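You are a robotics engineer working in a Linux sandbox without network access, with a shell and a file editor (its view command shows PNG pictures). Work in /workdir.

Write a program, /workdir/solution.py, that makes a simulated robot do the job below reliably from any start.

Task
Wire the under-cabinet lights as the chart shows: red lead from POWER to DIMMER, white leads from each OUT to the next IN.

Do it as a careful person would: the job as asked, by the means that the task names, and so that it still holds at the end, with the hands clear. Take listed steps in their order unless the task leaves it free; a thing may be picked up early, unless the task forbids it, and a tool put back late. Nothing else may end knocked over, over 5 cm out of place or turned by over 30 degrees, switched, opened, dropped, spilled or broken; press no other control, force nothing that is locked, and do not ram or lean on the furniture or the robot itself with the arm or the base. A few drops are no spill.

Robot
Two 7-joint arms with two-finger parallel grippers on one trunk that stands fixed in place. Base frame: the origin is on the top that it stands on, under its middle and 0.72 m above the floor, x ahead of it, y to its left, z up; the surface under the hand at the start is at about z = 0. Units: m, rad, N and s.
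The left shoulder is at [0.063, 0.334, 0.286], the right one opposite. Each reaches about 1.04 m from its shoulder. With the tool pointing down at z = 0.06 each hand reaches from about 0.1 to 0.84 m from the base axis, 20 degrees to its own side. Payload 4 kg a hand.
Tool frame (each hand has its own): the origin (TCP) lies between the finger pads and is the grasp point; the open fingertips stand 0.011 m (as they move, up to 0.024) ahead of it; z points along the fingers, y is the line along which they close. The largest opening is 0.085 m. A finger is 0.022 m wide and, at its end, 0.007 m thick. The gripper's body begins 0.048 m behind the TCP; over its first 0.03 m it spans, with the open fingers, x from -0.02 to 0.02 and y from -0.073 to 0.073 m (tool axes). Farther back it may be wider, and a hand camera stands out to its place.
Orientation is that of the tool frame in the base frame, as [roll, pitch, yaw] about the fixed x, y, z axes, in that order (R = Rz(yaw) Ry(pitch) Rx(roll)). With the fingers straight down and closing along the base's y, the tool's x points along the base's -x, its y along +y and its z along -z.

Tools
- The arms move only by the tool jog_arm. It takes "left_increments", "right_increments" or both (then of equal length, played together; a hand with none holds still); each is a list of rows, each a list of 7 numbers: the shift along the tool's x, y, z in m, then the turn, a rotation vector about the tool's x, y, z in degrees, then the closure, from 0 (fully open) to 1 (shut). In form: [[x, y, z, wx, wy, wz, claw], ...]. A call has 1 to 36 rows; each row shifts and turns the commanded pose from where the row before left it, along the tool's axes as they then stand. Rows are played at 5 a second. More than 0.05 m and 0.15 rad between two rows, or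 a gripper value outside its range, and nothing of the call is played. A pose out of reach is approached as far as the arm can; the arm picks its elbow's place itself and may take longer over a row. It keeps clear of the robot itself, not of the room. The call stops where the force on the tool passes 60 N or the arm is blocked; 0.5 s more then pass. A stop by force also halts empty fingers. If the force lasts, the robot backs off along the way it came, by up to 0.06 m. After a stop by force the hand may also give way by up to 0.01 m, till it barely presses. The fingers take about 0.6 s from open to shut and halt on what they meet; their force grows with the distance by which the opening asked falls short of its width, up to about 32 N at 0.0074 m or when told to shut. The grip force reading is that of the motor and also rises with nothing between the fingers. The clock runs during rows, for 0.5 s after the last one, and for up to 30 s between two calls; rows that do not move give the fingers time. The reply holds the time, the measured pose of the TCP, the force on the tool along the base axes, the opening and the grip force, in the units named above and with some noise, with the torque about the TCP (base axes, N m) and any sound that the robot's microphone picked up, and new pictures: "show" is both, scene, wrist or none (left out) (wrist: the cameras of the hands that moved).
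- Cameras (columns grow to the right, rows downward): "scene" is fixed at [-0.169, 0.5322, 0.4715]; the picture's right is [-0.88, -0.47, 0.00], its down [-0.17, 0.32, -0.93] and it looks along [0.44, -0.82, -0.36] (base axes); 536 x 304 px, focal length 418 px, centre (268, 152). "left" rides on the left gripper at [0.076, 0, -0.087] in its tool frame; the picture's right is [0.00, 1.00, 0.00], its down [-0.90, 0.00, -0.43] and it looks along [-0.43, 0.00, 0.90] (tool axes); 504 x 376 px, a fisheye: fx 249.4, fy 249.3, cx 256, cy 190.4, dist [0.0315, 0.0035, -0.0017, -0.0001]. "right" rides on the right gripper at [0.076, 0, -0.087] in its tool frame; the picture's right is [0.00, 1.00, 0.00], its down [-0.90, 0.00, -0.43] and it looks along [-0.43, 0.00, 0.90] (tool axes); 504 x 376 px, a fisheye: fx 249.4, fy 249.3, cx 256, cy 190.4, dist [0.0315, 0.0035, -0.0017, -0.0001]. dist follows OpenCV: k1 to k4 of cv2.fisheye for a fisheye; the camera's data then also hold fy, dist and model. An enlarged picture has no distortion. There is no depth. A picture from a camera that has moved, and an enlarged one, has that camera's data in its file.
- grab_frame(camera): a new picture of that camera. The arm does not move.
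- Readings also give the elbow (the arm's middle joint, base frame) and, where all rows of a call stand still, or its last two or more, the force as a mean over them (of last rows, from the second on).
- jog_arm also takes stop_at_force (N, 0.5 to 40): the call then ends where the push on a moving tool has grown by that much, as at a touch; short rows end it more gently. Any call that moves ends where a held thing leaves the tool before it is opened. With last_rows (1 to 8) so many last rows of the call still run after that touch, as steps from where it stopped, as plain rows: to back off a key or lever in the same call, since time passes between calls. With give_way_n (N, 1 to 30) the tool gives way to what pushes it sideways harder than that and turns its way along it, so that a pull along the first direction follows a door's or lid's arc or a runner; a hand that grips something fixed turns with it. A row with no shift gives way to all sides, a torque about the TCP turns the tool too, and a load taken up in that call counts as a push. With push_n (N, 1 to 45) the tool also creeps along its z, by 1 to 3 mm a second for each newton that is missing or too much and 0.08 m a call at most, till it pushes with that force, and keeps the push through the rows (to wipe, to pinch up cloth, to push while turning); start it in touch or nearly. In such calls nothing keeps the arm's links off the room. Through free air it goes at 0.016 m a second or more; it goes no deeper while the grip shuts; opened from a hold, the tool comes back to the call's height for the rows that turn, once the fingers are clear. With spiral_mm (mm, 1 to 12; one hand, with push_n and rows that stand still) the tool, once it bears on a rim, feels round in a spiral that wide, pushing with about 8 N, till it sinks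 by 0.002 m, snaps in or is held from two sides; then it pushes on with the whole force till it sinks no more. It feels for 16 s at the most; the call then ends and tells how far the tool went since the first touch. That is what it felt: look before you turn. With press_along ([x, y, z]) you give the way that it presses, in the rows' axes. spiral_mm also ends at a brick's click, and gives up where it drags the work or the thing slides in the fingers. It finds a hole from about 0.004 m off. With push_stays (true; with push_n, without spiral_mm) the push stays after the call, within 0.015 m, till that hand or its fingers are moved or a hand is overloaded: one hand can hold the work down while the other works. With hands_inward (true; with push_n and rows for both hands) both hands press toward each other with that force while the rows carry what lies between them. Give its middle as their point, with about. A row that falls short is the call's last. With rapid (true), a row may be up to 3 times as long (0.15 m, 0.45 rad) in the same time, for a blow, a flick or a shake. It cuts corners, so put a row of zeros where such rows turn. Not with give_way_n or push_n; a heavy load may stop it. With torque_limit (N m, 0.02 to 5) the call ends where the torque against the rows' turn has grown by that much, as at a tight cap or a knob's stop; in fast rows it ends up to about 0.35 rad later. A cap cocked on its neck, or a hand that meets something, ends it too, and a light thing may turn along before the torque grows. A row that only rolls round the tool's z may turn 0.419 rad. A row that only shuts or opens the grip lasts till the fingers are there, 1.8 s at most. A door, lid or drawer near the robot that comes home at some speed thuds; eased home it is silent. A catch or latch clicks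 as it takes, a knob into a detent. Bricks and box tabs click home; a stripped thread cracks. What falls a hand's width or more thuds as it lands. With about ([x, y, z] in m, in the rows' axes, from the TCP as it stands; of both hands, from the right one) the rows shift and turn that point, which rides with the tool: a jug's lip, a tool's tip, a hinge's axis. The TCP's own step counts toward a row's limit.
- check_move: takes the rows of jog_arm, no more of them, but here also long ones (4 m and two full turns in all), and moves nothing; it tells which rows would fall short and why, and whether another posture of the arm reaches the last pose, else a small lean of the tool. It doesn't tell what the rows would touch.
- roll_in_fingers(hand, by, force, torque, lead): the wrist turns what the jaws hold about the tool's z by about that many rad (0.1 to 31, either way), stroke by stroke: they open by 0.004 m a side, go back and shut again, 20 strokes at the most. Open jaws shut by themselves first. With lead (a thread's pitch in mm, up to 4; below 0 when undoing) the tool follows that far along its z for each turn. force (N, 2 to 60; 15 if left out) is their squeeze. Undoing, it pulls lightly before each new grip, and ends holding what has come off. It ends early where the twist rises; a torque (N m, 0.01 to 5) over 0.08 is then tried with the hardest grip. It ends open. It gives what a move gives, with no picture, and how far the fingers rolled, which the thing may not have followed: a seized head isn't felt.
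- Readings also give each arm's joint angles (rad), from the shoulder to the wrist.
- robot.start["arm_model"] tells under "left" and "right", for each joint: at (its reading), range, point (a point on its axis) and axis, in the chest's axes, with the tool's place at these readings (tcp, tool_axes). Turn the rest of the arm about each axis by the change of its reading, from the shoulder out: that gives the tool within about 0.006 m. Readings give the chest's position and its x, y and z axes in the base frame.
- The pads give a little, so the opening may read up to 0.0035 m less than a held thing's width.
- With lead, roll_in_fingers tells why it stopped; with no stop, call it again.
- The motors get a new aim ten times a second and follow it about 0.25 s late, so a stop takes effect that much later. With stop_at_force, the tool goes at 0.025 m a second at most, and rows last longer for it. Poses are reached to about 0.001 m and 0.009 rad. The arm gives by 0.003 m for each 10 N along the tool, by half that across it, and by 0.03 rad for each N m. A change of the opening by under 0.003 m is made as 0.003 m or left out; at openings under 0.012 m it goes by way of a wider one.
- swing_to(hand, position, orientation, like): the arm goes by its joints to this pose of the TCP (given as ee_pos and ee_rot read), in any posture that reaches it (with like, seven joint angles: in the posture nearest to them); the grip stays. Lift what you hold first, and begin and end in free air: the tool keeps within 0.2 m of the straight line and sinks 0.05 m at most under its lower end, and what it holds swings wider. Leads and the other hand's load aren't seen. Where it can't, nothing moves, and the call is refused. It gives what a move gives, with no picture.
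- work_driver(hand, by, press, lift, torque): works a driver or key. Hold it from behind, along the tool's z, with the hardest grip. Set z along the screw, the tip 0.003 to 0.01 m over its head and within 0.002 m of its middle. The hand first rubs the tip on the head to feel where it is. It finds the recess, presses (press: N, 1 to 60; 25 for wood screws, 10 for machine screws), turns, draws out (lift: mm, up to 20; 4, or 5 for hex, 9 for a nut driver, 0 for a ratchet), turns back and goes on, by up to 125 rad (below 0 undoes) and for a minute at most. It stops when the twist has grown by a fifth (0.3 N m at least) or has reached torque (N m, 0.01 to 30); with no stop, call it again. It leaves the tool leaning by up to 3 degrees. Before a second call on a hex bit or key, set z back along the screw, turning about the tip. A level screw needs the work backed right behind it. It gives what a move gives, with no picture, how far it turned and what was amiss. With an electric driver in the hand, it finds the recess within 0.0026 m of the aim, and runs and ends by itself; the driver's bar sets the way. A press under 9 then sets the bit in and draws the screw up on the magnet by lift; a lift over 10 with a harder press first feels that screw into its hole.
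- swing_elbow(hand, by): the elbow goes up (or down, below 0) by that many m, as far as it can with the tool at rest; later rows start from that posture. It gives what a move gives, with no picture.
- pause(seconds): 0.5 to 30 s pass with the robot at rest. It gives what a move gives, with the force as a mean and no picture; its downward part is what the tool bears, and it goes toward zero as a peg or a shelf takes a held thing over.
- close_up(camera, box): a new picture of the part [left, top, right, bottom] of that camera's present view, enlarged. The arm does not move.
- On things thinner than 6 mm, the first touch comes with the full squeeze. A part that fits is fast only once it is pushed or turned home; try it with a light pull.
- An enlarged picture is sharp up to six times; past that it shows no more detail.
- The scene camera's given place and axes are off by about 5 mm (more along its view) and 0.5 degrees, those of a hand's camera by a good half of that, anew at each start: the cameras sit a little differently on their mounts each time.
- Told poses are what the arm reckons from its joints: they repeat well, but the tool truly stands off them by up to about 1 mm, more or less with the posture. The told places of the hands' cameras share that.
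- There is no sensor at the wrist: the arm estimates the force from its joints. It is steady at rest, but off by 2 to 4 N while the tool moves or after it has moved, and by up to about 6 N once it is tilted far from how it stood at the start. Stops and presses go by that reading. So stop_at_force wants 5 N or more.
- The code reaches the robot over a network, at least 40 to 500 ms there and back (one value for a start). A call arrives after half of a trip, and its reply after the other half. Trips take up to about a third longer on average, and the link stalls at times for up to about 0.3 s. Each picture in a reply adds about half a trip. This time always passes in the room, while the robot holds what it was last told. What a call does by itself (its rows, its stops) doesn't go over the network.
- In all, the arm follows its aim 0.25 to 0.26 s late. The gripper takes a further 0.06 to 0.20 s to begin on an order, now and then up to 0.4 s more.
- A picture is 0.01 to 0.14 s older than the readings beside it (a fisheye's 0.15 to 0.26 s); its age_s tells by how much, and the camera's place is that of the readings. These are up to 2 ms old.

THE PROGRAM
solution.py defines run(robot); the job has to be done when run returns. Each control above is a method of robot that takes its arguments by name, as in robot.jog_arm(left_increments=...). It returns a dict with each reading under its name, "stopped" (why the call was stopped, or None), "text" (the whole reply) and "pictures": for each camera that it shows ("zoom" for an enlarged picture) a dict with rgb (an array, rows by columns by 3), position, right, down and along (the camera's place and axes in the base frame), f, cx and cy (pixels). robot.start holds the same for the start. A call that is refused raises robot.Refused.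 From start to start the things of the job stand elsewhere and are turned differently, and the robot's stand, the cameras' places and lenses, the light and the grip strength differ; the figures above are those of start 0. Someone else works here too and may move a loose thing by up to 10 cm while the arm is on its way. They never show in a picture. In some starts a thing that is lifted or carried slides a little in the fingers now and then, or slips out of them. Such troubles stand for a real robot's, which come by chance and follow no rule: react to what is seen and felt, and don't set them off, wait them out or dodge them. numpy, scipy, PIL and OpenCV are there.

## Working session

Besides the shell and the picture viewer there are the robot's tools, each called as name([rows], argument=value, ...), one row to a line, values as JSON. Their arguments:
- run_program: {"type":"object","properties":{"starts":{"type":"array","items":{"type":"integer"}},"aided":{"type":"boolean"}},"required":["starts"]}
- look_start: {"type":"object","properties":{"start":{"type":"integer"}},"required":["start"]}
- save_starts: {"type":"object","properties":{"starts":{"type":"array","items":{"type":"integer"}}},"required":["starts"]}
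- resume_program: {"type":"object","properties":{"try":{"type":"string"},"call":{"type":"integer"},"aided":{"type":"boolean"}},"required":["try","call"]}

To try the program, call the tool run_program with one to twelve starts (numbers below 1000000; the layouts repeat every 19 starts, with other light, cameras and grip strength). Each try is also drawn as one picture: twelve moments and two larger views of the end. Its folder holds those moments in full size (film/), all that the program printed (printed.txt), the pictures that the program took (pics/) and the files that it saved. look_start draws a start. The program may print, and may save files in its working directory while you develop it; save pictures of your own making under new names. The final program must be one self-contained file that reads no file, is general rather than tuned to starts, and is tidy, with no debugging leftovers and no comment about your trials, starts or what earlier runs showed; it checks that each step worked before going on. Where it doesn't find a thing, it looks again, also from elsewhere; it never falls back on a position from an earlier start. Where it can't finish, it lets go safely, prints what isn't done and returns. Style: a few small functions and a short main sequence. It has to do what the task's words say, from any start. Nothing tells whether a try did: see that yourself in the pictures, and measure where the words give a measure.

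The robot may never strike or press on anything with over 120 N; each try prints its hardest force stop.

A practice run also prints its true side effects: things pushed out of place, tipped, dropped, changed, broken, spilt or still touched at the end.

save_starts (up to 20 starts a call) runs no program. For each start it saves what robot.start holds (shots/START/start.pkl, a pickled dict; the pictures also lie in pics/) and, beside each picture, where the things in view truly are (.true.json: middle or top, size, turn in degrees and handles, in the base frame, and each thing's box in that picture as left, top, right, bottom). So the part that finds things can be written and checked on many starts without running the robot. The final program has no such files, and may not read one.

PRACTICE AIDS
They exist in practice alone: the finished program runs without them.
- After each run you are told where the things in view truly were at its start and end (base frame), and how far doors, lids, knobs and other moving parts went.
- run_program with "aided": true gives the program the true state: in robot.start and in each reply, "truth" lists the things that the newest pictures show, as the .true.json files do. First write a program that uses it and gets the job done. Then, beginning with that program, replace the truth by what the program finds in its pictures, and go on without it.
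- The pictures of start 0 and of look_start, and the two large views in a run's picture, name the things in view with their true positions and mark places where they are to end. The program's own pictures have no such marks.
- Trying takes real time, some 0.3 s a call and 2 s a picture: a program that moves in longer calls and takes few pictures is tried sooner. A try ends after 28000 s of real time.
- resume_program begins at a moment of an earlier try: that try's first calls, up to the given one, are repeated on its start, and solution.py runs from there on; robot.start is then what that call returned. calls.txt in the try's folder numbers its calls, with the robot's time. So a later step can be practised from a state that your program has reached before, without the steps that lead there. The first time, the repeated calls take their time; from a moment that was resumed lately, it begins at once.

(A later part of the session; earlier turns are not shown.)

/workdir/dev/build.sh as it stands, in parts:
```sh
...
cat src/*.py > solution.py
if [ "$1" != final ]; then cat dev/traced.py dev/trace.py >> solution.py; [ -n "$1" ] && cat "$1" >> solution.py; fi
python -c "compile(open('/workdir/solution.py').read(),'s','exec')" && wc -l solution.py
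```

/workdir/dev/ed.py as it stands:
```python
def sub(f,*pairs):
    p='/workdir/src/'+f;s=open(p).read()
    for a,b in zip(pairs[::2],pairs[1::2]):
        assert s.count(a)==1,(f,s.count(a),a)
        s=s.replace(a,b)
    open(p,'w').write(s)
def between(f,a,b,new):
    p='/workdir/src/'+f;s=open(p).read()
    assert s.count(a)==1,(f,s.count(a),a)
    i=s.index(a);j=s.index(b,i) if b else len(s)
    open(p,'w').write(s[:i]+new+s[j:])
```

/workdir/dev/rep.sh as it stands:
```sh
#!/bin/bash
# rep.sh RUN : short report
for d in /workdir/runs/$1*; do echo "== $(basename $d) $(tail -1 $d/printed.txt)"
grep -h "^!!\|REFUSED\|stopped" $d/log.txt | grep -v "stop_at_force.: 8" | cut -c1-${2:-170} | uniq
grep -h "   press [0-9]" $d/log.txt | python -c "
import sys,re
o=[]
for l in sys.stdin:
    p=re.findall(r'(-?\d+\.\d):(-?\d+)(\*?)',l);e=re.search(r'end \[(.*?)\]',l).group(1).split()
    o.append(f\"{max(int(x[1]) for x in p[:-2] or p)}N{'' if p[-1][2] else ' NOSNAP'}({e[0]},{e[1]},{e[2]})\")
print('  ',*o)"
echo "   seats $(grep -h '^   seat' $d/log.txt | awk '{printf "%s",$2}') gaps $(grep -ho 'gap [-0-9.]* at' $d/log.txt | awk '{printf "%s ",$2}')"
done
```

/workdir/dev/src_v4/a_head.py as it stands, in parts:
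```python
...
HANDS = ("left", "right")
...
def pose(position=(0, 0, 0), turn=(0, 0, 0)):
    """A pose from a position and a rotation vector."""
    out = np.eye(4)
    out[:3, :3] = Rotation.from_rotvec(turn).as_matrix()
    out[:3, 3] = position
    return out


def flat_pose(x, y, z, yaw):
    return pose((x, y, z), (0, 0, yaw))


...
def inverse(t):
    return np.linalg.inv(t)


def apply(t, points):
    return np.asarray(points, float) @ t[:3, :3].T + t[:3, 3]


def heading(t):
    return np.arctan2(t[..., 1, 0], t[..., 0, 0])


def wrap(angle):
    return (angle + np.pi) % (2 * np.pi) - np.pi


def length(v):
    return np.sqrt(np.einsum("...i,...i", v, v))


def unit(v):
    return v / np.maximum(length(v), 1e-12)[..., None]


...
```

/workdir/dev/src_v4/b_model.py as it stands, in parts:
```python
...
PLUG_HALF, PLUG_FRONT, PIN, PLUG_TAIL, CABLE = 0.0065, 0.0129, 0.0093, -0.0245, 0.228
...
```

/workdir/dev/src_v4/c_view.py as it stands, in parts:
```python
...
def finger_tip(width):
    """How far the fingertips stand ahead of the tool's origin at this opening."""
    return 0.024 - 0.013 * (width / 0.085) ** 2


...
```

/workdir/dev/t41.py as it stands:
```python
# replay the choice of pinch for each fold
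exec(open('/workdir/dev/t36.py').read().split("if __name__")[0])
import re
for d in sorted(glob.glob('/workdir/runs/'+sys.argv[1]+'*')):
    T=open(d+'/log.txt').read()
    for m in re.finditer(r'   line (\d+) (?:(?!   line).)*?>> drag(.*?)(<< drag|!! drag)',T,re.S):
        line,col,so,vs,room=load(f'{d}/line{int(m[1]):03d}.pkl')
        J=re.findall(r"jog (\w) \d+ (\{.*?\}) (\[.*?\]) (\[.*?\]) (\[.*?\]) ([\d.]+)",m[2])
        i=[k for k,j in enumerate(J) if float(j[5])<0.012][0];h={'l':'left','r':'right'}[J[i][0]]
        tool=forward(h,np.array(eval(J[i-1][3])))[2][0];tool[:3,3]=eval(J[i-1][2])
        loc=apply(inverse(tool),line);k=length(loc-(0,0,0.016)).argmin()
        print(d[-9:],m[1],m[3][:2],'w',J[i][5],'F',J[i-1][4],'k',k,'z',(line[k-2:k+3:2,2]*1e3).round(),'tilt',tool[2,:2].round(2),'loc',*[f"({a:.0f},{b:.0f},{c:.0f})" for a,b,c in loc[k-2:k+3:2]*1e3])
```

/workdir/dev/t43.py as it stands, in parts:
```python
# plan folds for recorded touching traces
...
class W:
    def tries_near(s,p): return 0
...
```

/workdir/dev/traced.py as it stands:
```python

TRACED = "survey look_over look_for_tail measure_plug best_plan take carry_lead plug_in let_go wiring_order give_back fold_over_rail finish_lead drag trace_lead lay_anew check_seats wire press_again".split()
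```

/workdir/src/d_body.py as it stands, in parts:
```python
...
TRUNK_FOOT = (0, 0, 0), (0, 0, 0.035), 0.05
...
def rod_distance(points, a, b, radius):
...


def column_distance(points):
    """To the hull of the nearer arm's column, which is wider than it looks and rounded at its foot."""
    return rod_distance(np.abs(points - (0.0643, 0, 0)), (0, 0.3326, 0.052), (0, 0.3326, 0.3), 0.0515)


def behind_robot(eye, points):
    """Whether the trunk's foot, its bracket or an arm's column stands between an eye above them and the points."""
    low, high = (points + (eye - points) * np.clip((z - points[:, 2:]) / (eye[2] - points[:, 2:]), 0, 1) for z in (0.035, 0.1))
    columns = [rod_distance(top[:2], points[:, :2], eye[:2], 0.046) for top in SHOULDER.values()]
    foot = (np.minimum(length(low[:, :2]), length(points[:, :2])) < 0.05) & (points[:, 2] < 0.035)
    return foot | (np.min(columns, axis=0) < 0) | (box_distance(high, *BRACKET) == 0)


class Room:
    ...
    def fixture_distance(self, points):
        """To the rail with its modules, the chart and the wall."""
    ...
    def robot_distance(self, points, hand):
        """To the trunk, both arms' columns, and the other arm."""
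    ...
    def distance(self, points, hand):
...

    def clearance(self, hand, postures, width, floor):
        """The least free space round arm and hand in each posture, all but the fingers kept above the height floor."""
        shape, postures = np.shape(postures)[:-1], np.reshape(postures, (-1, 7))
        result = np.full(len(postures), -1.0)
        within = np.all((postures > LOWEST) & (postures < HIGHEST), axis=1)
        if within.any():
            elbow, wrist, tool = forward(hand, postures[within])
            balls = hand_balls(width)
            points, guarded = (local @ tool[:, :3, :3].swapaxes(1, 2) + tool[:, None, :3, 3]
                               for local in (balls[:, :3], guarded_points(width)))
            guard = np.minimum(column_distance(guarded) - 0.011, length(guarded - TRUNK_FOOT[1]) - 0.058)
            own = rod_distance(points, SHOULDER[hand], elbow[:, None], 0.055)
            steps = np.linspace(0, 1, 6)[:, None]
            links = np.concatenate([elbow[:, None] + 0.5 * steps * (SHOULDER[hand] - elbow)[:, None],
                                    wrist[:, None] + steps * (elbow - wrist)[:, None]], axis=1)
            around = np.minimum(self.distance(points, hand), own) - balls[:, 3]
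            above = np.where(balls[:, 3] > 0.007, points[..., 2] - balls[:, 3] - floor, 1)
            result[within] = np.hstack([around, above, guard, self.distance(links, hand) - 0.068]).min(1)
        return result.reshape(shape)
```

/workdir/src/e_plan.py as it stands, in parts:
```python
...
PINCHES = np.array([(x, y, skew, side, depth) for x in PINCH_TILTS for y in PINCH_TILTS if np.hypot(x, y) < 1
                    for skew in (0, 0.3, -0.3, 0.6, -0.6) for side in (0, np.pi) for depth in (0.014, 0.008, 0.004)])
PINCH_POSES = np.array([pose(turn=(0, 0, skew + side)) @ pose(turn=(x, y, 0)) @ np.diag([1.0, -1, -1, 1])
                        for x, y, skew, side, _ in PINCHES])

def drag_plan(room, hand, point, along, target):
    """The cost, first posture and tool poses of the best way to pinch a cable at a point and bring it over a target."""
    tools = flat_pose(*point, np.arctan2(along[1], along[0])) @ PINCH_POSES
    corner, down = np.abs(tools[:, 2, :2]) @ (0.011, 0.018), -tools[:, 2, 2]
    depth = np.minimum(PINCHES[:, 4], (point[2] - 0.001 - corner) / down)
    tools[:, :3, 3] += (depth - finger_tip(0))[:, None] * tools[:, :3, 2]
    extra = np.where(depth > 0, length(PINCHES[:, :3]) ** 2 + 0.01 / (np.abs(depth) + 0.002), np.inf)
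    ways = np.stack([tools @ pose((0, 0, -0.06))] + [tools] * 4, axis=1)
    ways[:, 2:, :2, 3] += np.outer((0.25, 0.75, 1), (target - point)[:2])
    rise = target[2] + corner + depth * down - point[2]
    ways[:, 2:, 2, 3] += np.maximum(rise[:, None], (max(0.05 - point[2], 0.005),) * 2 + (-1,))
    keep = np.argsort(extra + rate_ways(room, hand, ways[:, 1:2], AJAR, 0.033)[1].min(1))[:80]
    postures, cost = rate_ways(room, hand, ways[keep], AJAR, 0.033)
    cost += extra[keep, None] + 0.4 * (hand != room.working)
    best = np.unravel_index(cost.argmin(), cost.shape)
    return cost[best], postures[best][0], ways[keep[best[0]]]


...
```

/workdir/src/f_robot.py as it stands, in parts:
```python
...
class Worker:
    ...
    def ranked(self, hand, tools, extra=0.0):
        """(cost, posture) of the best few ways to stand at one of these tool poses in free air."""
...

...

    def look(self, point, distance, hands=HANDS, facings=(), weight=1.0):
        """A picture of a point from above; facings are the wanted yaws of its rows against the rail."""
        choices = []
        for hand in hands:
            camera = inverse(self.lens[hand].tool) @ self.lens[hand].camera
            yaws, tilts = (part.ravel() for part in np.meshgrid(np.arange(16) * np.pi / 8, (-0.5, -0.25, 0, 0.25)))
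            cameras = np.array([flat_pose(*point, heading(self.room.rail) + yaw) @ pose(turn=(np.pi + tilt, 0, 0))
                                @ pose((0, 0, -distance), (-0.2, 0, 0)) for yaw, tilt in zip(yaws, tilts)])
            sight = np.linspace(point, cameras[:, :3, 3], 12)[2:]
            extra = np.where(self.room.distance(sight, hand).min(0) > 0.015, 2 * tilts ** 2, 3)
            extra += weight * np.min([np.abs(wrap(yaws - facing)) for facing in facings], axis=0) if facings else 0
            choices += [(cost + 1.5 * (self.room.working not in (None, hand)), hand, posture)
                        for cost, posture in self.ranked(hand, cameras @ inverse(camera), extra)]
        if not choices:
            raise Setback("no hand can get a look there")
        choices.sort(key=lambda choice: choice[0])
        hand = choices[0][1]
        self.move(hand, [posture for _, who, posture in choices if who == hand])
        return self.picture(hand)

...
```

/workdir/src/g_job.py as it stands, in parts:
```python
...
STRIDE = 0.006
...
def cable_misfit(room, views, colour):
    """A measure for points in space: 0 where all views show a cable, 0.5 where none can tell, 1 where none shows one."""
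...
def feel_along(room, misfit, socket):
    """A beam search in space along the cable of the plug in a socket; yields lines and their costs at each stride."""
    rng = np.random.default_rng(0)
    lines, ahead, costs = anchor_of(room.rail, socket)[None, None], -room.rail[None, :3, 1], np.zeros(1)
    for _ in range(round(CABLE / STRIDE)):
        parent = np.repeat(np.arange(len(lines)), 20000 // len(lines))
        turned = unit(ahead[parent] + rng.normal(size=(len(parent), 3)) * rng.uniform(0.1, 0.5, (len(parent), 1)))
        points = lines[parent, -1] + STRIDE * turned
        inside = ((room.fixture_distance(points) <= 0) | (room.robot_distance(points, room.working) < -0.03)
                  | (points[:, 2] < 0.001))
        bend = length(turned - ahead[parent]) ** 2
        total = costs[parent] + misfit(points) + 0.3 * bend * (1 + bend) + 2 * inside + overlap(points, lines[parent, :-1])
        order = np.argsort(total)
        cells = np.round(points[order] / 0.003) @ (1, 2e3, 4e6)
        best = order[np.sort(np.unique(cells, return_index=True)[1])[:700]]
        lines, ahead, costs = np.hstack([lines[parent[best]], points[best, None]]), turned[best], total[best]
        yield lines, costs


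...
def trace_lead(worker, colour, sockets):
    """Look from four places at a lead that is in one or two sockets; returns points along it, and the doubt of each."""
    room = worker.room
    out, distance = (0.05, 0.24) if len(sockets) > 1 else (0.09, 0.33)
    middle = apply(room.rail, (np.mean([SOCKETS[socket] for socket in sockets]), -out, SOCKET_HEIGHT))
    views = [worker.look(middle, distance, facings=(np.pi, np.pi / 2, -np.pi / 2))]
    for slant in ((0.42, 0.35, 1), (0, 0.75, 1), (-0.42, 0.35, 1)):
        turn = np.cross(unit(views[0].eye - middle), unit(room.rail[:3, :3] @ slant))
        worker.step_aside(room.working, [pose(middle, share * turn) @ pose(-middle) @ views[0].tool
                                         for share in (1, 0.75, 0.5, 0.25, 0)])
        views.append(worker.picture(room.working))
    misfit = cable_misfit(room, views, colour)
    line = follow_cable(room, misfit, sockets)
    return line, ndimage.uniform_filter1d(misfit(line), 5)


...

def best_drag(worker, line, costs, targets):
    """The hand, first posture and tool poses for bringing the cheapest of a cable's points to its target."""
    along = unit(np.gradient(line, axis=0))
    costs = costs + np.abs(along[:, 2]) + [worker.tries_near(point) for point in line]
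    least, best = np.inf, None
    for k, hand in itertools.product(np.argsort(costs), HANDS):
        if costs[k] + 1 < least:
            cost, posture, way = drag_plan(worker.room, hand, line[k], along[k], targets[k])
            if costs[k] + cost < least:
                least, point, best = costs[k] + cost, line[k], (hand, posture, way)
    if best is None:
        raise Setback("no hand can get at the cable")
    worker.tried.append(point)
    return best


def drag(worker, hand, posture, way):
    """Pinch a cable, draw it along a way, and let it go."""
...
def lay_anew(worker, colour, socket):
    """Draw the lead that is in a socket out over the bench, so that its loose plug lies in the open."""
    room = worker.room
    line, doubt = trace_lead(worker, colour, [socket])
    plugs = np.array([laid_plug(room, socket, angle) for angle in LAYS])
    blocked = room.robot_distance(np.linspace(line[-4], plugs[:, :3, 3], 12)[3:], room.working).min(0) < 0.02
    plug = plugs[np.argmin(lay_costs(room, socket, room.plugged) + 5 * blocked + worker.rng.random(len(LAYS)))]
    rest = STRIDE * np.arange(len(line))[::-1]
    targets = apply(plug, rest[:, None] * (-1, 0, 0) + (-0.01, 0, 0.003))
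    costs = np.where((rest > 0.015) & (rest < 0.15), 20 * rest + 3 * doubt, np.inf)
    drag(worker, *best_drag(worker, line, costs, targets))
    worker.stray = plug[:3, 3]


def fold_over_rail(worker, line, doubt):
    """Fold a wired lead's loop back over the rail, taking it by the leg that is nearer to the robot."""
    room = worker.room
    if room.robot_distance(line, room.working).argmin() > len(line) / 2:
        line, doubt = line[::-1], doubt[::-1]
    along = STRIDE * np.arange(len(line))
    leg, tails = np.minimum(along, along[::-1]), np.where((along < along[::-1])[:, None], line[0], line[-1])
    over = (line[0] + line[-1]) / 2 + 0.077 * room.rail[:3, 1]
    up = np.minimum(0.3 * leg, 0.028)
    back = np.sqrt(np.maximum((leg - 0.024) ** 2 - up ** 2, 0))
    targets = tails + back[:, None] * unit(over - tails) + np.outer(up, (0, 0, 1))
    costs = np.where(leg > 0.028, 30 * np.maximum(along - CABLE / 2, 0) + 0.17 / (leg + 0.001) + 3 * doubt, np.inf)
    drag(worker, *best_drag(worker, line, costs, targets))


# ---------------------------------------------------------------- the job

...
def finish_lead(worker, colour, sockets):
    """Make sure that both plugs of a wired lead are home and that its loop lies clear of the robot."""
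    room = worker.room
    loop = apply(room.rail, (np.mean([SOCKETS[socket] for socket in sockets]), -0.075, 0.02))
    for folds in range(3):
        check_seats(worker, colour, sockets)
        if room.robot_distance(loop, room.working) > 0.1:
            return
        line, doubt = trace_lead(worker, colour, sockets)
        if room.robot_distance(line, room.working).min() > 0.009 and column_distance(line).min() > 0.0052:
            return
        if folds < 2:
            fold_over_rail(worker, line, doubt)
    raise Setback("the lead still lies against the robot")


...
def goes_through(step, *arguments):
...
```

```bash
cd /workdir && cp -r src dev/src_v5; dev/rep.sh 040 110 | grep  "==\|seats\|NOSNAP" | cut -c1-200; python dev/t41.py 040_start[68][078]; grep -B12 "no free way" runs/040_start151/log.txt | grep -v "swing\|fit\|grab\|close" | cut -c1-200 | head -12
```

```text
== 040_start135 END t 854.5 calls 512 plugged 8
   seats 111111111111111111 gaps 11.5 10.0 47.9 45.1 12.2 10.3 15.9 46.4 44.5 
== 040_start151 END t 963.9 calls 503 plugged 8
   seats 11111111111111111111 gaps 5.6 43.3 10.5 2.5 37.8 43.7 12.3 37.9 
== 040_start57 END t 1020.8 calls 553 plugged 8
   seats 1111111111111111111111 gaps -7.3 1.4 22.7 5.8 11.7 14.9 21.2 13.4 10.5 
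== 040_start58 END t 749.4 calls 462 plugged 8
   seats 111111111111111111 gaps 4.1 41.9 25.9 16.0 42.9 23.1 14.2 
== 040_start61 END t 683.8 calls 424 plugged 8
   seats 1111111111111111 gaps 22.2 66.3 22.5 68.2 
== 040_start68 END t 1276.2 calls 733 plugged 8
   seats 11111111111111111111111111111111 gaps 1.3 49.2 2.3 0.5 2.4 2.1 6.2 1.3 16.8 1.6 40.2 52.7 48.7 16.2 40.8 52.9 
== 040_start70 END t 970.2 calls 540 plugged 8
   seats 1111111111111111111111 gaps -0.1 5.2 21.3 24.2 6.3 55.5 22.5 23.4 55.2 
== 040_start80 END t 1327.8 calls 677 plugged 8
   seats 111111111111111111111111111111111111 gaps -5.9 -8.5 -8.7 -5.7 -6.4 -7.4 -3.9 -5.8 -3.4 2.0 20.5 69.3 24.5 68.7 
== 040_start87 END t 1451.9 calls 743 plugged 8
   seats 1111111111111111111111111111111111 gaps -5.5 21.0 0.8 0.3 5.3 1.6 7.1 9.7 19.3 4.6 4.4 45.1 52.6 20.3 18.4 45.3 52.0 
0_start68 144 << w 0.0021 F [-0.5, -0.1, -0.5] k 17 z [ 9. 16. 24.] tilt [-0.35 -0.01] loc (16,-5,16) (5,-2,12) (-5,3,8)
0_start68 266 << w 0.0023 F [0.8, -0.1, 0.9] k 34 z [12. 19. 23.] tilt [0.56 0.01] loc (2,-1,26) (-1,2,15) (-8,3,5)
0_start68 297 << w 0.0023 F [0.0, -0.4, 0.7] k 33 z [10. 17. 22.] tilt [0.57 0.  ] loc (3,-6,29) (-0,0,19) (-5,5,9)
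0_start68 347 << w 0.0023 F [0.5, -1.9, -0.7] k 32 z [ 6. 10. 19.] tilt [0.57 0.  ] loc (-11,-7,19) (-1,0,20) (9,6,17)
0_start68 378 !! w 0.0 F [1.0, -0.7, 3.2] k 25 z [ 9. 13. 17.] tilt [ 0.56 -0.  ] loc (7,-1,27) (1,-0,18) (-6,5,9)
0_start68 411 << w 0.0023 F [-2.3, -1.1, 1.4] k 24 z [ 8. 10.  8.] tilt [ 0.56 -0.  ] loc (5,1,25) (-4,1,17) (-13,8,14)
0_start68 534 << w 0.0027 F [0.8, 0.2, 1.5] k 20 z [4. 7. 9.] tilt [-0.34 -0.  ] loc (10,6,21) (0,1,22) (-12,-1,24)
0_start80 143 << w 0.0025 F [-0.5, 1.3, 0.4] k 5 z [26. 26. 26.] tilt [-0.35 -0.33] loc (9,6,10) (1,-0,16) (-8,-5,22)
0_start80 174 !! w 0.0 F [-0.9, -1.2, 2.5] k 27 z [79. 68. 57.] tilt [-0.34  0.  ] loc (-35,2,17) (2,2,15) (3,7,26)
0_start80 200 << w 0.0022 F [-1.7, 3.4, 1.3] k 5 z [27. 30. 32.] tilt [-0.34 -0.33] loc (10,6,7) (0,0,10) (-9,-7,13)
0_start80 229 << w 0.0022 F [-1.5, 1.9, 2.8] k 5 z [31. 33. 33.] tilt [-0.34  0.  ] loc (11,4,8) (0,-0,10) (-10,-5,14)
0_start80 275 << w 0.0025 F [-2.1, 2.0, 1.0] k 5 z [34. 35. 35.] tilt [-0.33 -0.33] loc (11,3,6) (0,-0,10) (-10,-4,15)
0_start80 300 << w 0.0022 F [-2.4, 1.6, 2.3] k 33 z [37. 29. 26.] tilt [-0.35 -0.  ] loc (-11,1,6) (-0,-0,10) (11,-5,10)
0_start80 347 << w 0.0025 F [-3.3, 3.2, 0.7] k 28 z [71. 61. 52.] tilt [-0.75  0.  ] loc (-11,-2,18) (0,1,19) (12,2,21)
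0_start80 373 << w 0.0022 F [-0.8, 2.2, 1.7] k 18 z [65. 68. 73.] tilt [-0.33  0.33] loc (-15,-5,20) (-5,-2,14) (3,1,5)
0_start87 142 << w 0.0016 F [1.1, -0.8, 0.4] k 14 z [21. 25. 32.] tilt [-0.34 -0.  ] loc (12,3,10) (-0,-0,10) (-11,2,7)
0_start87 280 << w 0.0019 F [1.1, 0.1, 1.1] k 33 z [ 8. 15. 23.] tilt [-0.57 -0.  ] loc (10,6,21) (-0,0,20) (-10,-6,17)
0_start87 311 !! w 0.0 F [1.6, 0.7, 2.7] k 28 z [ 6. 11. 17.] tilt [ 0.57 -0.  ] loc (3,-1,27) (-1,4,18) (-3,13,10)
0_start87 346 << w 0.0016 F [1.4, 0.5, 1.5] k 32 z [ 8. 15. 22.] tilt [0.56 0.01] loc (-11,-5,17) (0,-1,16) (12,1,15)
0_start87 377 !! w 0.0 F [2.3, -1.8, 7.2] k 21 z [10.  9. 12.] tilt [0.56 0.01] loc (6,1,26) (-4,1,20) (-11,7,12)
0_start87 403 << w 0.0019 F [0.9, 0.5, 1.5] k 21 z [13. 13. 14.] tilt [ 0.57 -0.  ] loc (9,2,23) (-1,0,17) (-9,2,9)
0_start87 520 !! w 0.0 F [-1.1, 1.6, 5.3] k 21 z [ 4.  8. 14.] tilt [-0.34  0.  ] loc (10,6,23) (0,0,22) (-11,0,20)
0_start87 551 << w 0.0029 F [1.0, 0.7, 1.6] k 19 z [5. 6. 5.] tilt [-0.35  0.  ] loc (12,2,20) (1,-1,23) (-10,3,27)
```

```bash
cd /workdir && S=250 C=6 V=0 python dev/sl.py 040_start68:[2-4][0-9][0-9] 040_start87:2[3-9]? 040_start87:[34]?? 040_start80:[1-3]?? ; grep -B25 "no free way" runs/040_start151/log.txt | tail -30 | grep ">>\|!!\|<<" | cut -c1-160; cat runs/040_start151/printed.txt; grep -n "!!" runs/040_start151/log.txt; grep -n "adjust" runs/040_start151/log.txt | cut -c1-200
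```

```text
setback: no free way for the left arm
END t 963.9 calls 503 plugged 8
25:   adjust [ 0.1492 -0.0538  0.0001] -83.54 [[-0.6, -0.0, 2.5, -4.6, -0.5, -1.0], [0.0, 0.0, -0.0, 0.0, -0.0, -0.0]] resid [[-0.0, -0.1, 0.0, -2.3, -1.2, -0.0]]
29:   adjust [ 0.1506 -0.0526  0.0001] -83.54 [[-2.2, 1.0, 1.9, -4.9, 1.2, -1.0], [-0.0, -0.0, 0.0, -0.0, -0.0, 0.0]] resid [[-0.0, -0.2, 0.4, -4.0, -0.9, -0.1], [0.2, 0.1, 0.2, 3.2, 8.0, 0.2]]
33:   adjust [ 0.1504 -0.0524  0.0001] -83.53 [[-2.1, 1.5, 2.1, -3.5, 0.6, -0.6], [0.0, 0.0, -0.0, -0.0, 0.0, -0.0]] resid [[-0.1, -0.0, 0.0, -3.4, -2.4, -0.3], [0.3, 0.1, 0.1, 4.7, 8.6, 0.1], [-0.2, 
42:   adjust [ 0.1503 -0.0524  0.    ] -83.48 [[-2.1, 1.5, 2.1, -3.3, 0.5, -1.5], [-3.0, 2.0, -2.5, -1.1, -3.1, 0.9]] resid [[0.4, 0.1, 0.1, 4.7, 8.7, 0.0], [-0.1, 0.0, -0.0, 0.9, -1.6, 0.3], [-0.1, -
46:   adjust [ 0.1504 -0.0525  0.    ] -83.5 [[-2.1, 1.5, 2.1, -3.4, 0.6, -1.1], [-3.1, 1.7, -2.5, -3.6, -3.0, 0.7]] resid [[-0.2, -0.0, -0.0, 0.9, -1.6, 0.3], [-0.1, 0.1, -0.0, 2.7, 0.7, 0.1], [0.1, 
51:   adjust [ 0.1505 -0.0525 -0.    ] -83.49 [[-2.2, 1.5, 2.1, -3.4, 0.7, -1.2], [-3.3, 2.1, -2.4, -2.0, -3.0, 0.9]] resid [[0.1, 0.0, -0.1, 1.1, 0.6, 0.2], [0.0, 0.2, -0.6, 3.8, -2.4, -0.3], [-0.0, 
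```

View /workdir/dev/s.png

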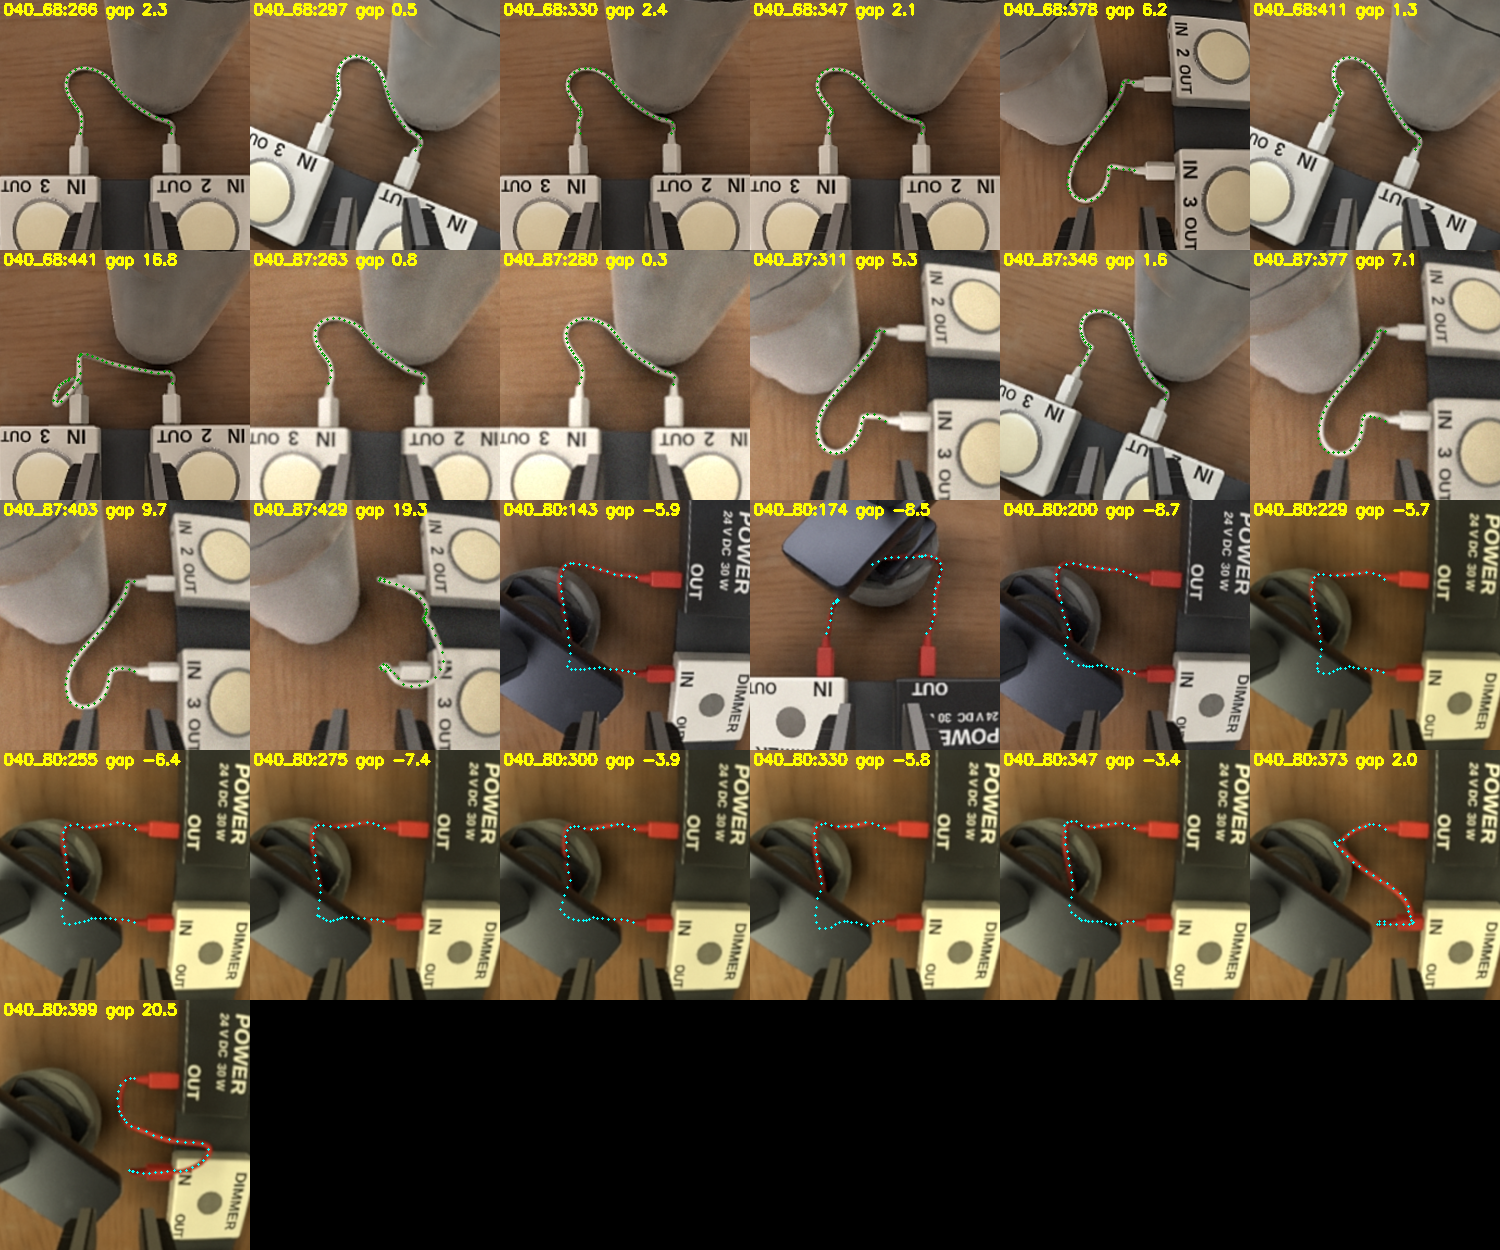

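```bash
cd /workdir && python - <<'EOF'
exec(open('/workdir/dev/ed.py').read())
between('e_plan.py','def drag_plan(','    keep = np.argsort','''def drag_plan(room, hand, point, along, target, turn):
    """The cost, first posture and tool poses of the best way to pinch a cable at a point and take it to a target.

    The fingers turn about their length on the way, and their lowest corner ends at the target's height.
    """
    tools = flat_pose(*point, np.arctan2(along[1], along[0])) @ PINCH_POSES
    corner, down = np.abs(tools[:, 2, :2]) @ (0.011, 0.018), -tools[:, 2, 2]
    depth = np.minimum(PINCHES[:, 4], (point[2] - 0.001 - corner) / down)
    tools[:, :3, 3] += (depth - finger_tip(0))[:, None] * tools[:, :3, 2]
    extra = np.where(depth > 0, length(PINCHES[:, :3]) ** 2 + 0.01 / (np.abs(depth) + 0.002), np.inf)
    shares, across = (0, 0.25, 0.75, 1), (target - point)[:2]
    ways = tools[:, None] @ [pose((0, 0, -0.06))] + [pose(turn=(0, 0, -share * turn)) for share in shares]
    ways[:, 1:, :2, 3] += np.outer(shares, across)
    rise, lift = target[2] + corner + depth * down - point[2], np.clip(0.05 - point[2], 0.005, 0.3 * length(across))
    ways[:, 2:, 2, 3] += np.maximum(rise[:, None], (lift, lift, -1))
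'''.replace("tools[:, None] @ [pose((0, 0, -0.06))] + [pose(turn=(0, 0, -share * turn)) for share in shares]","tools[:, None] @ [pose((0, 0, -0.06)), *(pose(turn=(0, 0, -share * turn)) for share in shares)]"))
sub('g_job.py','def best_drag(worker, line, costs, targets):','def best_drag(worker, line, costs, targets, turns):',
'along[k], targets[k])','along[k], targets[k], turns[k])',
'''    drag(worker, *best_drag(worker, line, costs, targets))
    worker.stray''','''    drag(worker, *best_drag(worker, line, costs, targets, np.zeros(len(line))))
    worker.stray''')
between('g_job.py','def fold_over_rail(','# ---------------------------------------------------------------- the job','''def fold_away(worker, line, doubt):
    """Fold a wired lead's loop back over the rail, rather by the leg that is nearer to the robot.

    Where only the cable next to a plug can be got at, that leg is bent aside instead, which draws the loop after it.
    """
    room = worker.room
    if room.robot_distance(line, room.working).argmin() > len(line) / 2:
        line, doubt = line[::-1], doubt[::-1]
    along = STRIDE * np.arange(len(line))
    ends = apply(inverse(room.rail), line[[0, -1]])
    leg, tails = np.minimum(along, along[::-1]), ends[(along > along[::-1]).astype(int)]
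    outward, up = np.sign(tails[:, 0] - ends[:, 0].mean()), np.minimum(0.3 * leg, 0.028)
    back = np.sqrt(np.maximum((leg - 0.024) ** 2 - up ** 2, 0))
    over = back[:, None] * unit(ends.mean(0) + (0, 0.077, 0) - tails) + np.outer(up, (0, 0, 1))
    aside = np.column_stack([outward * (leg - 0.009), np.full(len(leg), -0.006), up - 0.015])
    short = leg < 0.057
    targets = apply(room.rail, tails + np.where(short[:, None], aside, over))
    costs = 30 * np.maximum(along - CABLE / 2, 0) + 0.17 / (leg + 0.001) + 3 * doubt
    drag(worker, *best_drag(worker, line, np.where(leg > 0.028, costs, np.inf), targets, 1.6 * outward * short))


''')
sub('g_job.py','            fold_over_rail(worker','            fold_away(worker')
for f in('dev/traced.py','dev/t43.py'):
    s=open(f).read().replace('fold_over_rail','fold_away');open(f,'w').write(s)
EOF
cat > dev/xfold.sh <<'EOF'
#!/bin/bash
# xfold.sh RUN CALL colour A B
python dev/mkx.py $1 $2 'globals()["check_seats"]=lambda *a:None
        any(goes_through(finish_lead,w,"'$3'",["'"$4"'","'"$5"'"]) for _ in range(2))' && dev/build.sh dev/x.py
EOF
chmod +x dev/xfold.sh; dev/xfold.sh 040_start68 266 white "2 OUT" "3 IN"
```

```text
1774 solution.py
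```

resume_program(try="040_start68", call=266)

```text
start 68: the program ran to its end; ended at 556 s after 41 calls; force stops 0; side effects: none; picture: runs/041_start68/film.png
truly, at the start (base frame, m): red lead middle [0.297, -0.322, 0.003]; red plug middle [0.298, -0.19, 0.007], turned -31.0 degrees; red plug middle [0.297, -0.454, 0.007], turned -15.0 degrees; white lead middle [0.266, 0.089, 0.003]; white plug middle [0.242, 0.219, 0.007], turned -11.0 degrees; white plug middle [0.29, -0.041, 0.007], turned -28.0 degrees; white lead middle [0.311, 0.009, 0.003]; white plug middle [0.317, 0.141, 0.007], turned -24.0 degrees; white plug middle [0.306, -0.122, 0.007], turned -41.0 degrees; white lead middle [0.366, -0.253, 0.003]; white plug middle [0.354, -0.122, 0.007], turned -16.0 degrees; white plug middle [0.379, -0.384, 0.007], turned -33.0 degrees; wiring chart middle [0.576, -0.183, 0.133], turned -89.0 degrees
truly, at the end (base frame, m): red lead middle [0.128, 0.053, 0.051]; red plug middle [0.127, 0.092, 0.026], turned 179.0 degrees; red plug middle [0.133, 0.006, 0.025], turned -42.0 degrees; white lead middle [0.266, 0.089, 0.003]; white plug middle [0.29, -0.041, 0.007], turned -1.0 degrees; white plug middle [0.159, -0.399, 0.025], turned 98.0 degrees; white plug middle [0.152, -0.318, 0.025], turned -85.0 degrees; white lead middle [0.366, -0.253, 0.003]; white plug middle [0.354, -0.122, 0.007], turned -16.0 degrees; white plug middle [0.379, -0.384, 0.007], turned -33.0 degrees
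```

```bash
cd /workdir && dev/xfold.sh 040_start80 143 red "POWER OUT" "DIMMER IN"
```

```text
1774 solution.py
```

resume_program(try="040_start80", call=143)

```text
start 80: the program ran to its end; ended at 461 s after 69 calls; force stops 0; side effects: undercab red lead is still touched; picture: runs/042_start80/film.png
truly, at the start (base frame, m): red lead middle [0.422, -0.135, 0.003]; red plug middle [0.341, -0.031, 0.007], turned 7.0 degrees; red plug middle [0.503, -0.238, 0.007], turned 23.0 degrees; white lead middle [0.223, 0.147, 0.003]; white plug middle [0.144, 0.251, 0.007], turned 16.0 degrees; white plug middle [0.304, 0.042, 0.007], turned -1.0 degrees; white lead middle [0.282, 0.146, 0.003]; white plug middle [0.209, 0.255, 0.007], turned 12.0 degrees; white plug middle [0.356, 0.037, 0.007], turned -5.0 degrees; white lead middle [0.495, -0.09, 0.003]; white plug middle [0.415, 0.014, 0.007], turned 16.0 degrees; white plug middle [0.576, -0.194, 0.007], turned -1.0 degrees; wiring chart middle [0.493, 0.14, 0.133], turned -49.0 degrees
truly, at the end (base frame, m): red lead middle [0.047, 0.025, 0.044]; red plug middle [0.06, 0.096, 0.025], turned 121.0 degrees; red plug middle [0.112, 0.028, 0.025], turned -33.0 degrees; white lead middle [0.223, 0.147, 0.003]; white plug middle [0.144, 0.251, 0.007], turned 16.0 degrees; white plug middle [0.304, 0.042, 0.007], turned -1.0 degrees; white lead middle [0.282, 0.146, 0.003]; white plug middle [0.209, 0.255, 0.007], turned 12.0 degrees; white plug middle [0.356, 0.037, 0.007], turned -5.0 degrees; white lead middle [0.495, -0.09, 0.003]; white plug middle [0.415, 0.014, 0.007], turned 16.0 degrees; white plug middle [0.576, -0.194, 0.007], turned -1.0 degrees
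setback: the fingers missed the cable
setback: the fingers missed the cable
```

```bash
cd /workdir && python dev/t41.py 04[12]; grep -h "stop_at_force': 8" runs/04[12]*/log.txt | sed 's/\[[-0-9., ]\{30,\}\] \[/[/' | cut -c1-170; S=300 C=5 V=0 python dev/sl.py 041_start68 042_start80
```

```text
1_start68 12 << w 0.0013 F [0.5, -0.2, -0.1] k 31 z [ 5. 10. 16.] tilt [0.56 0.01] loc (-9,-7,21) (0,1,22) (11,6,22)
2_start80 12 << w 0.0022 F [-1.5, -0.9, 1.7] k 33 z [40. 31. 26.] tilt [0.33 0.33] loc (9,4,5) (-1,1,10) (-12,2,12)
2_start80 34 !! w 0.0 F [-1.4, 0.9, 1.3] k 26 z [43. 45. 43.] tilt [0.55 0.32] loc (9,-3,21) (-0,0,14) (-10,6,12)
2_start80 56 !! w 0.0 F [-1.8, 0.0, 0.4] k 28 z [37. 37. 37.] tilt [-0.55 -0.32] loc (-9,6,16) (0,-0,13) (8,-9,11)
21 t525 jog r 18 {'stop_at_force': 8} [0.1297, -0.4439, 0.0482] [1.0, 0.1, 0.1] 0.0013 
23 t530 jog r 7 {'stop_at_force': 8} [0.1151, -0.4663, 0.0899] [0.8, -1.2, -0.4] 0.0221 
19 t332 jog l 18 {'stop_at_force': 8} [0.1043, -0.0081, 0.0482] [-5.1, 0.1, -3.5] 0.0022 
21 t337 jog l 7 {'stop_at_force': 8} [0.1163, -0.0234, 0.0942] [-2.1, 0.2, 0.1] 0.022 
```

View /workdir/dev/s.png

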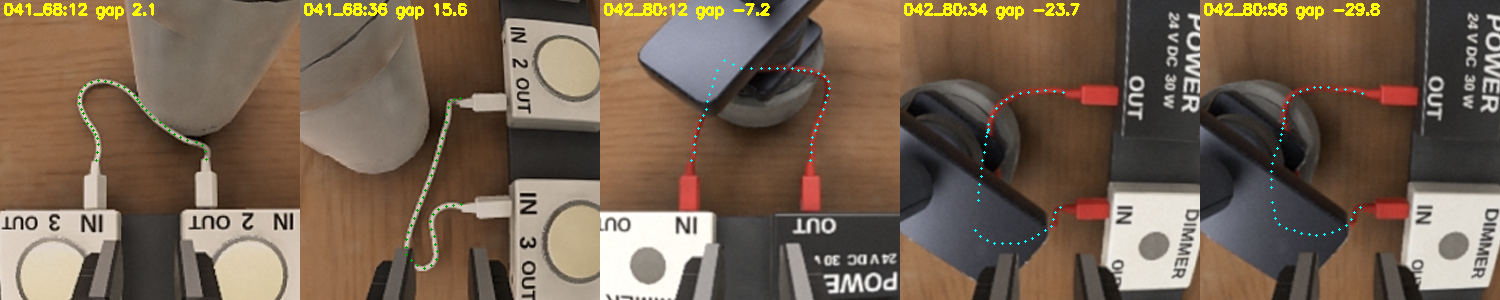

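```bash
cd /workdir && grep -n "column_distance\|TRUNK_FOOT\|step_aside" src/*.py | cut -c1-170 && python - <<'EOF'
exec(open('/workdir/dev/ed.py').read())
between('d_body.py','def column_distance(','def behind_robot(','''def hull_distance(points):
    """To the hulls of the arms' columns and of the trunk's foot, which are rounded toward the bench."""
    column = rod_distance(np.abs(points - (0.0643, 0, 0)), (0, 0.3326, 0.052), (0, 0.3326, 0.3), 0.0515)
    return np.minimum(column, length(points - TRUNK_FOOT[1]) - 0.0475)


''')
sub('d_body.py','''np.minimum(column_distance(guarded) - 0.011, length(guarded - TRUNK_FOOT[1]) - 0.058)''','hull_distance(guarded) - 0.011')
sub('g_job.py','column_distance(line)','hull_distance(line)',
'''        inside = ((room.fixture_distance(points) <= 0) | (room.robot_distance(points, room.working) < -0.03)
                  | (points[:, 2] < 0.001))
''','''        inside = (room.fixture_distance(points) <= 0) | (hull_distance(points) < -0.004) | (points[:, 2] < 0.001)
''')
between('g_job.py','''    views = [worker.look(middle, distance, facings=(np.pi''','''    misfit = cable_misfit(room, views, colour)''','''    views = [worker.look(middle, distance, facings=(np.pi, np.pi / 2, -np.pi / 2), slant=slant)
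             for slant in ((0, 0), (-0.32, 0.38), (-0.64, 0), (-0.32, -0.38))]
''')
between('f_robot.py','    def look(self','        if not choices:','''    def look(self, point, distance, hands=HANDS, facings=(), weight=1.0, slant=(0, 0)):
        """A picture of a point from above, or slanted about the rail's x and y; facings are the wanted yaws."""
        yaws, tilts = (part.ravel() for part in np.meshgrid(np.arange(16) * np.pi / 8, (-0.5, -0.25, 0, 0.25)))
        frame = flat_pose(*point, heading(self.room.rail)) @ pose(turn=(*slant, 0))
        cameras = np.array([frame @ pose(turn=(0, 0, yaw)) @ pose(turn=(np.pi + tilt, 0, 0))
                            @ pose((0, 0, -distance), (-0.2, 0, 0)) for yaw, tilt in zip(yaws, tilts)])
        sight = np.linspace(point, cameras[:, :3, 3], 12)[2:]
        askew = weight * np.min([np.abs(wrap(yaws - facing)) for facing in facings], axis=0) if facings else 0
        choices = []
        for hand in hands:
            tools = cameras @ inverse(self.lens[hand].camera) @ self.lens[hand].tool
            hidden = self.room.distance(sight, hand).min(0) < 0.015
            extra = askew + 3 * hidden + (10 if any(slant) else 2) * tilts ** 2
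            choices += [(cost + 1.5 * (self.room.working not in (None, hand)), hand, posture)
                        for cost, posture in self.ranked(hand, tools, extra)]
''')
s=open('dev/t43.py').read().replace('column_distance','hull_distance');open('dev/t43.py','w').write(s)
EOF
dev/xfold.sh 040_start80 143 red "POWER OUT" "DIMMER IN"
```

```text
src/d_body.py:7:TRUNK_FOOT = (0, 0, 0), (0, 0, 0.035), 0.05
src/d_body.py:93:def column_distance(points):
src/d_body.py:133:        rods = [TRUNK_FOOT, ((-0.01, 0, 0.1), (-0.18, 0, 0.85), 0.028), ((-0.17, 0, 0.86), (-0.09, 0, 0.84), 0.075),
src/d_body.py:153:            guard = np.minimum(column_distance(guarded) - 0.011, length(guarded - TRUNK_FOOT[1]) - 0.058)
src/f_robot.py:84:    def step_aside(self, hand, tools):
src/g_job.py:78:    worker.step_aside(hand, [wide.tool @ pose((0, y, z)) for z in (0, -0.02) for y in (0.045, -0.045, 0.03, -0.03)])
src/g_job.py:181:        worker.step_aside(room.working, [pose(middle, share * turn) @ pose(-middle) @ views[0].tool
src/g_job.py:501:        if room.robot_distance(line, room.working).min() > 0.009 and column_distance(line).min() > 0.0052:
1772 solution.py
```

resume_program(try="040_start80", call=143)

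```text
start 80: the program ran to its end; ended at 684 s after 145 calls; force stops 0; side effects: none; picture: runs/043_start80/film.png
truly, at the start (base frame, m): red lead middle [0.422, -0.135, 0.003]; red plug middle [0.341, -0.031, 0.007], turned 7.0 degrees; red plug middle [0.503, -0.238, 0.007], turned 23.0 degrees; white lead middle [0.223, 0.147, 0.003]; white plug middle [0.144, 0.251, 0.007], turned 16.0 degrees; white plug middle [0.304, 0.042, 0.007], turned -1.0 degrees; white lead middle [0.282, 0.146, 0.003]; white plug middle [0.209, 0.255, 0.007], turned 12.0 degrees; white plug middle [0.356, 0.037, 0.007], turned -5.0 degrees; white lead middle [0.495, -0.09, 0.003]; white plug middle [0.415, 0.014, 0.007], turned 16.0 degrees; white plug middle [0.576, -0.194, 0.007], turned -1.0 degrees; wiring chart middle [0.493, 0.14, 0.133], turned -49.0 degrees
truly, at the end (base frame, m): red lead middle [0.075, 0.04, 0.062]; red plug middle [0.06, 0.096, 0.025], turned 144.0 degrees; red plug middle [0.112, 0.028, 0.026], turned -10.0 degrees; white lead middle [0.223, 0.147, 0.003]; white plug middle [0.144, 0.251, 0.007], turned 16.0 degrees; white plug middle [0.304, 0.042, 0.007], turned -1.0 degrees; white lead middle [0.282, 0.146, 0.003]; white plug middle [0.209, 0.255, 0.007], turned 12.0 degrees; white plug middle [0.356, 0.037, 0.007], turned -5.0 degrees; white lead middle [0.495, -0.09, 0.003]; white plug middle [0.415, 0.014, 0.007], turned 16.0 degrees; white plug middle [0.576, -0.194, 0.007], turned -1.0 degrees
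setback: the lead still lies against the robot
```

```bash
cd /workdir && python dev/t41.py 043; grep -h "stop_at_force': 8" runs/043*/log.txt | sed 's/\[[-0-9., ]\{30,\}\] \[/[/' | cut -c1-170; grep -h "^   line" runs/043*/log.txt | cut -c1-80; grep -h grab runs/043*/log.txt | awk '{printf "%s ",substr($3,1,1)}'; S=260 C=4 python dev/sl.py 043_start80
```

```text
3_start80 14 << w 0.0022 F [-0.3, 0.1, 0.8] k 33 z [42. 34. 29.] tilt [0.32 0.56] loc (10,3,7) (-1,-0,10) (-12,-1,11)
3_start80 42 << w 0.0022 F [-2.5, -0.4, 0.9] k 31 z [56. 48. 44.] tilt [0.33 0.55] loc (6,0,8) (-5,-1,12) (-16,3,15)
3_start80 84 << w 0.0025 F [-1.9, 0.3, 0.6] k 23 z [61. 63. 66.] tilt [-0.34  0.  ] loc (-9,-6,16) (-0,0,10) (10,2,4)
3_start80 112 << w 0.0025 F [-1.4, -0.1, 0.5] k 18 z [71. 80. 89.] tilt [0.   0.01] loc (-12,-2,24) (-4,-1,15) (3,1,5)
23 t358 jog l 17 {'stop_at_force': 8} [0.0911, -0.0081, 0.0504] [-4.2, 0.9, 0.2] 0.0022 stopped in row 13 (left hand): the force on the tool changed by as much as was ask
25 t363 jog l 7 {'stop_at_force': 8} [0.1058, -0.03, 0.0896] [-0.4, 0.8, 0.0] 0.022 
50 t450 jog l 17 {'stop_at_force': 8} [0.117, -0.0259, 0.0564] [-3.4, 2.4, -0.4] 0.0022 
52 t454 jog l 6 {'stop_at_force': 8} [0.1238, -0.0388, 0.0824] [-2.1, 3.6, 0.5] 0.022 stopped in row 6 (left hand): the force on the tool changed by as much as was asked;
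92 t561 jog l 12 {'stop_at_force': 8} [0.1195, 0.0669, 0.0786] [-3.8, -0.8, -0.5] 0.0025 
94 t566 jog l 7 {'stop_at_force': 8} [0.1313, 0.0502, 0.1259] [-3.0, -0.3, -0.5] 0.0223 
121 t627 jog l 9 {'stop_at_force': 8} [0.1089, 0.0683, 0.0984] [-3.5, -2.4, -5.1] 0.0025 stopped in row 6 (left hand): the force on the tool changed by as much as was ask
123 t632 jog l 7 {'stop_at_force': 8} [0.1054, 0.0625, 0.1492] [-2.6, 0.4, -0.8] 0.0223 
   line 14 ['POWER OUT', 'DIMMER IN'] gap -5.4 at 18 misfit 0.23 [[-116, -55, 23
   line 42 ['POWER OUT', 'DIMMER IN'] gap -5.7 at 13 misfit 0.33 [[-115, -55, 26
   line 69 ['POWER OUT', 'DIMMER IN'] gap 3.2 at 10 misfit 0.19 [[-104, -51, 23]
   line 84 ['POWER OUT', 'DIMMER IN'] gap 2.8 at 10 misfit 0.12 [[-104, -52, 23]
   line 112 ['POWER OUT', 'DIMMER IN'] gap 7.4 at 9 misfit 0.08 [[-104, -52, 26]
   line 140 ['POWER OUT', 'DIMMER IN'] gap 15.4 at 8 misfit 0.06 [[-104, -51, 30
l l l l l l l l l l l l l l l l l l l l l l l l 
```

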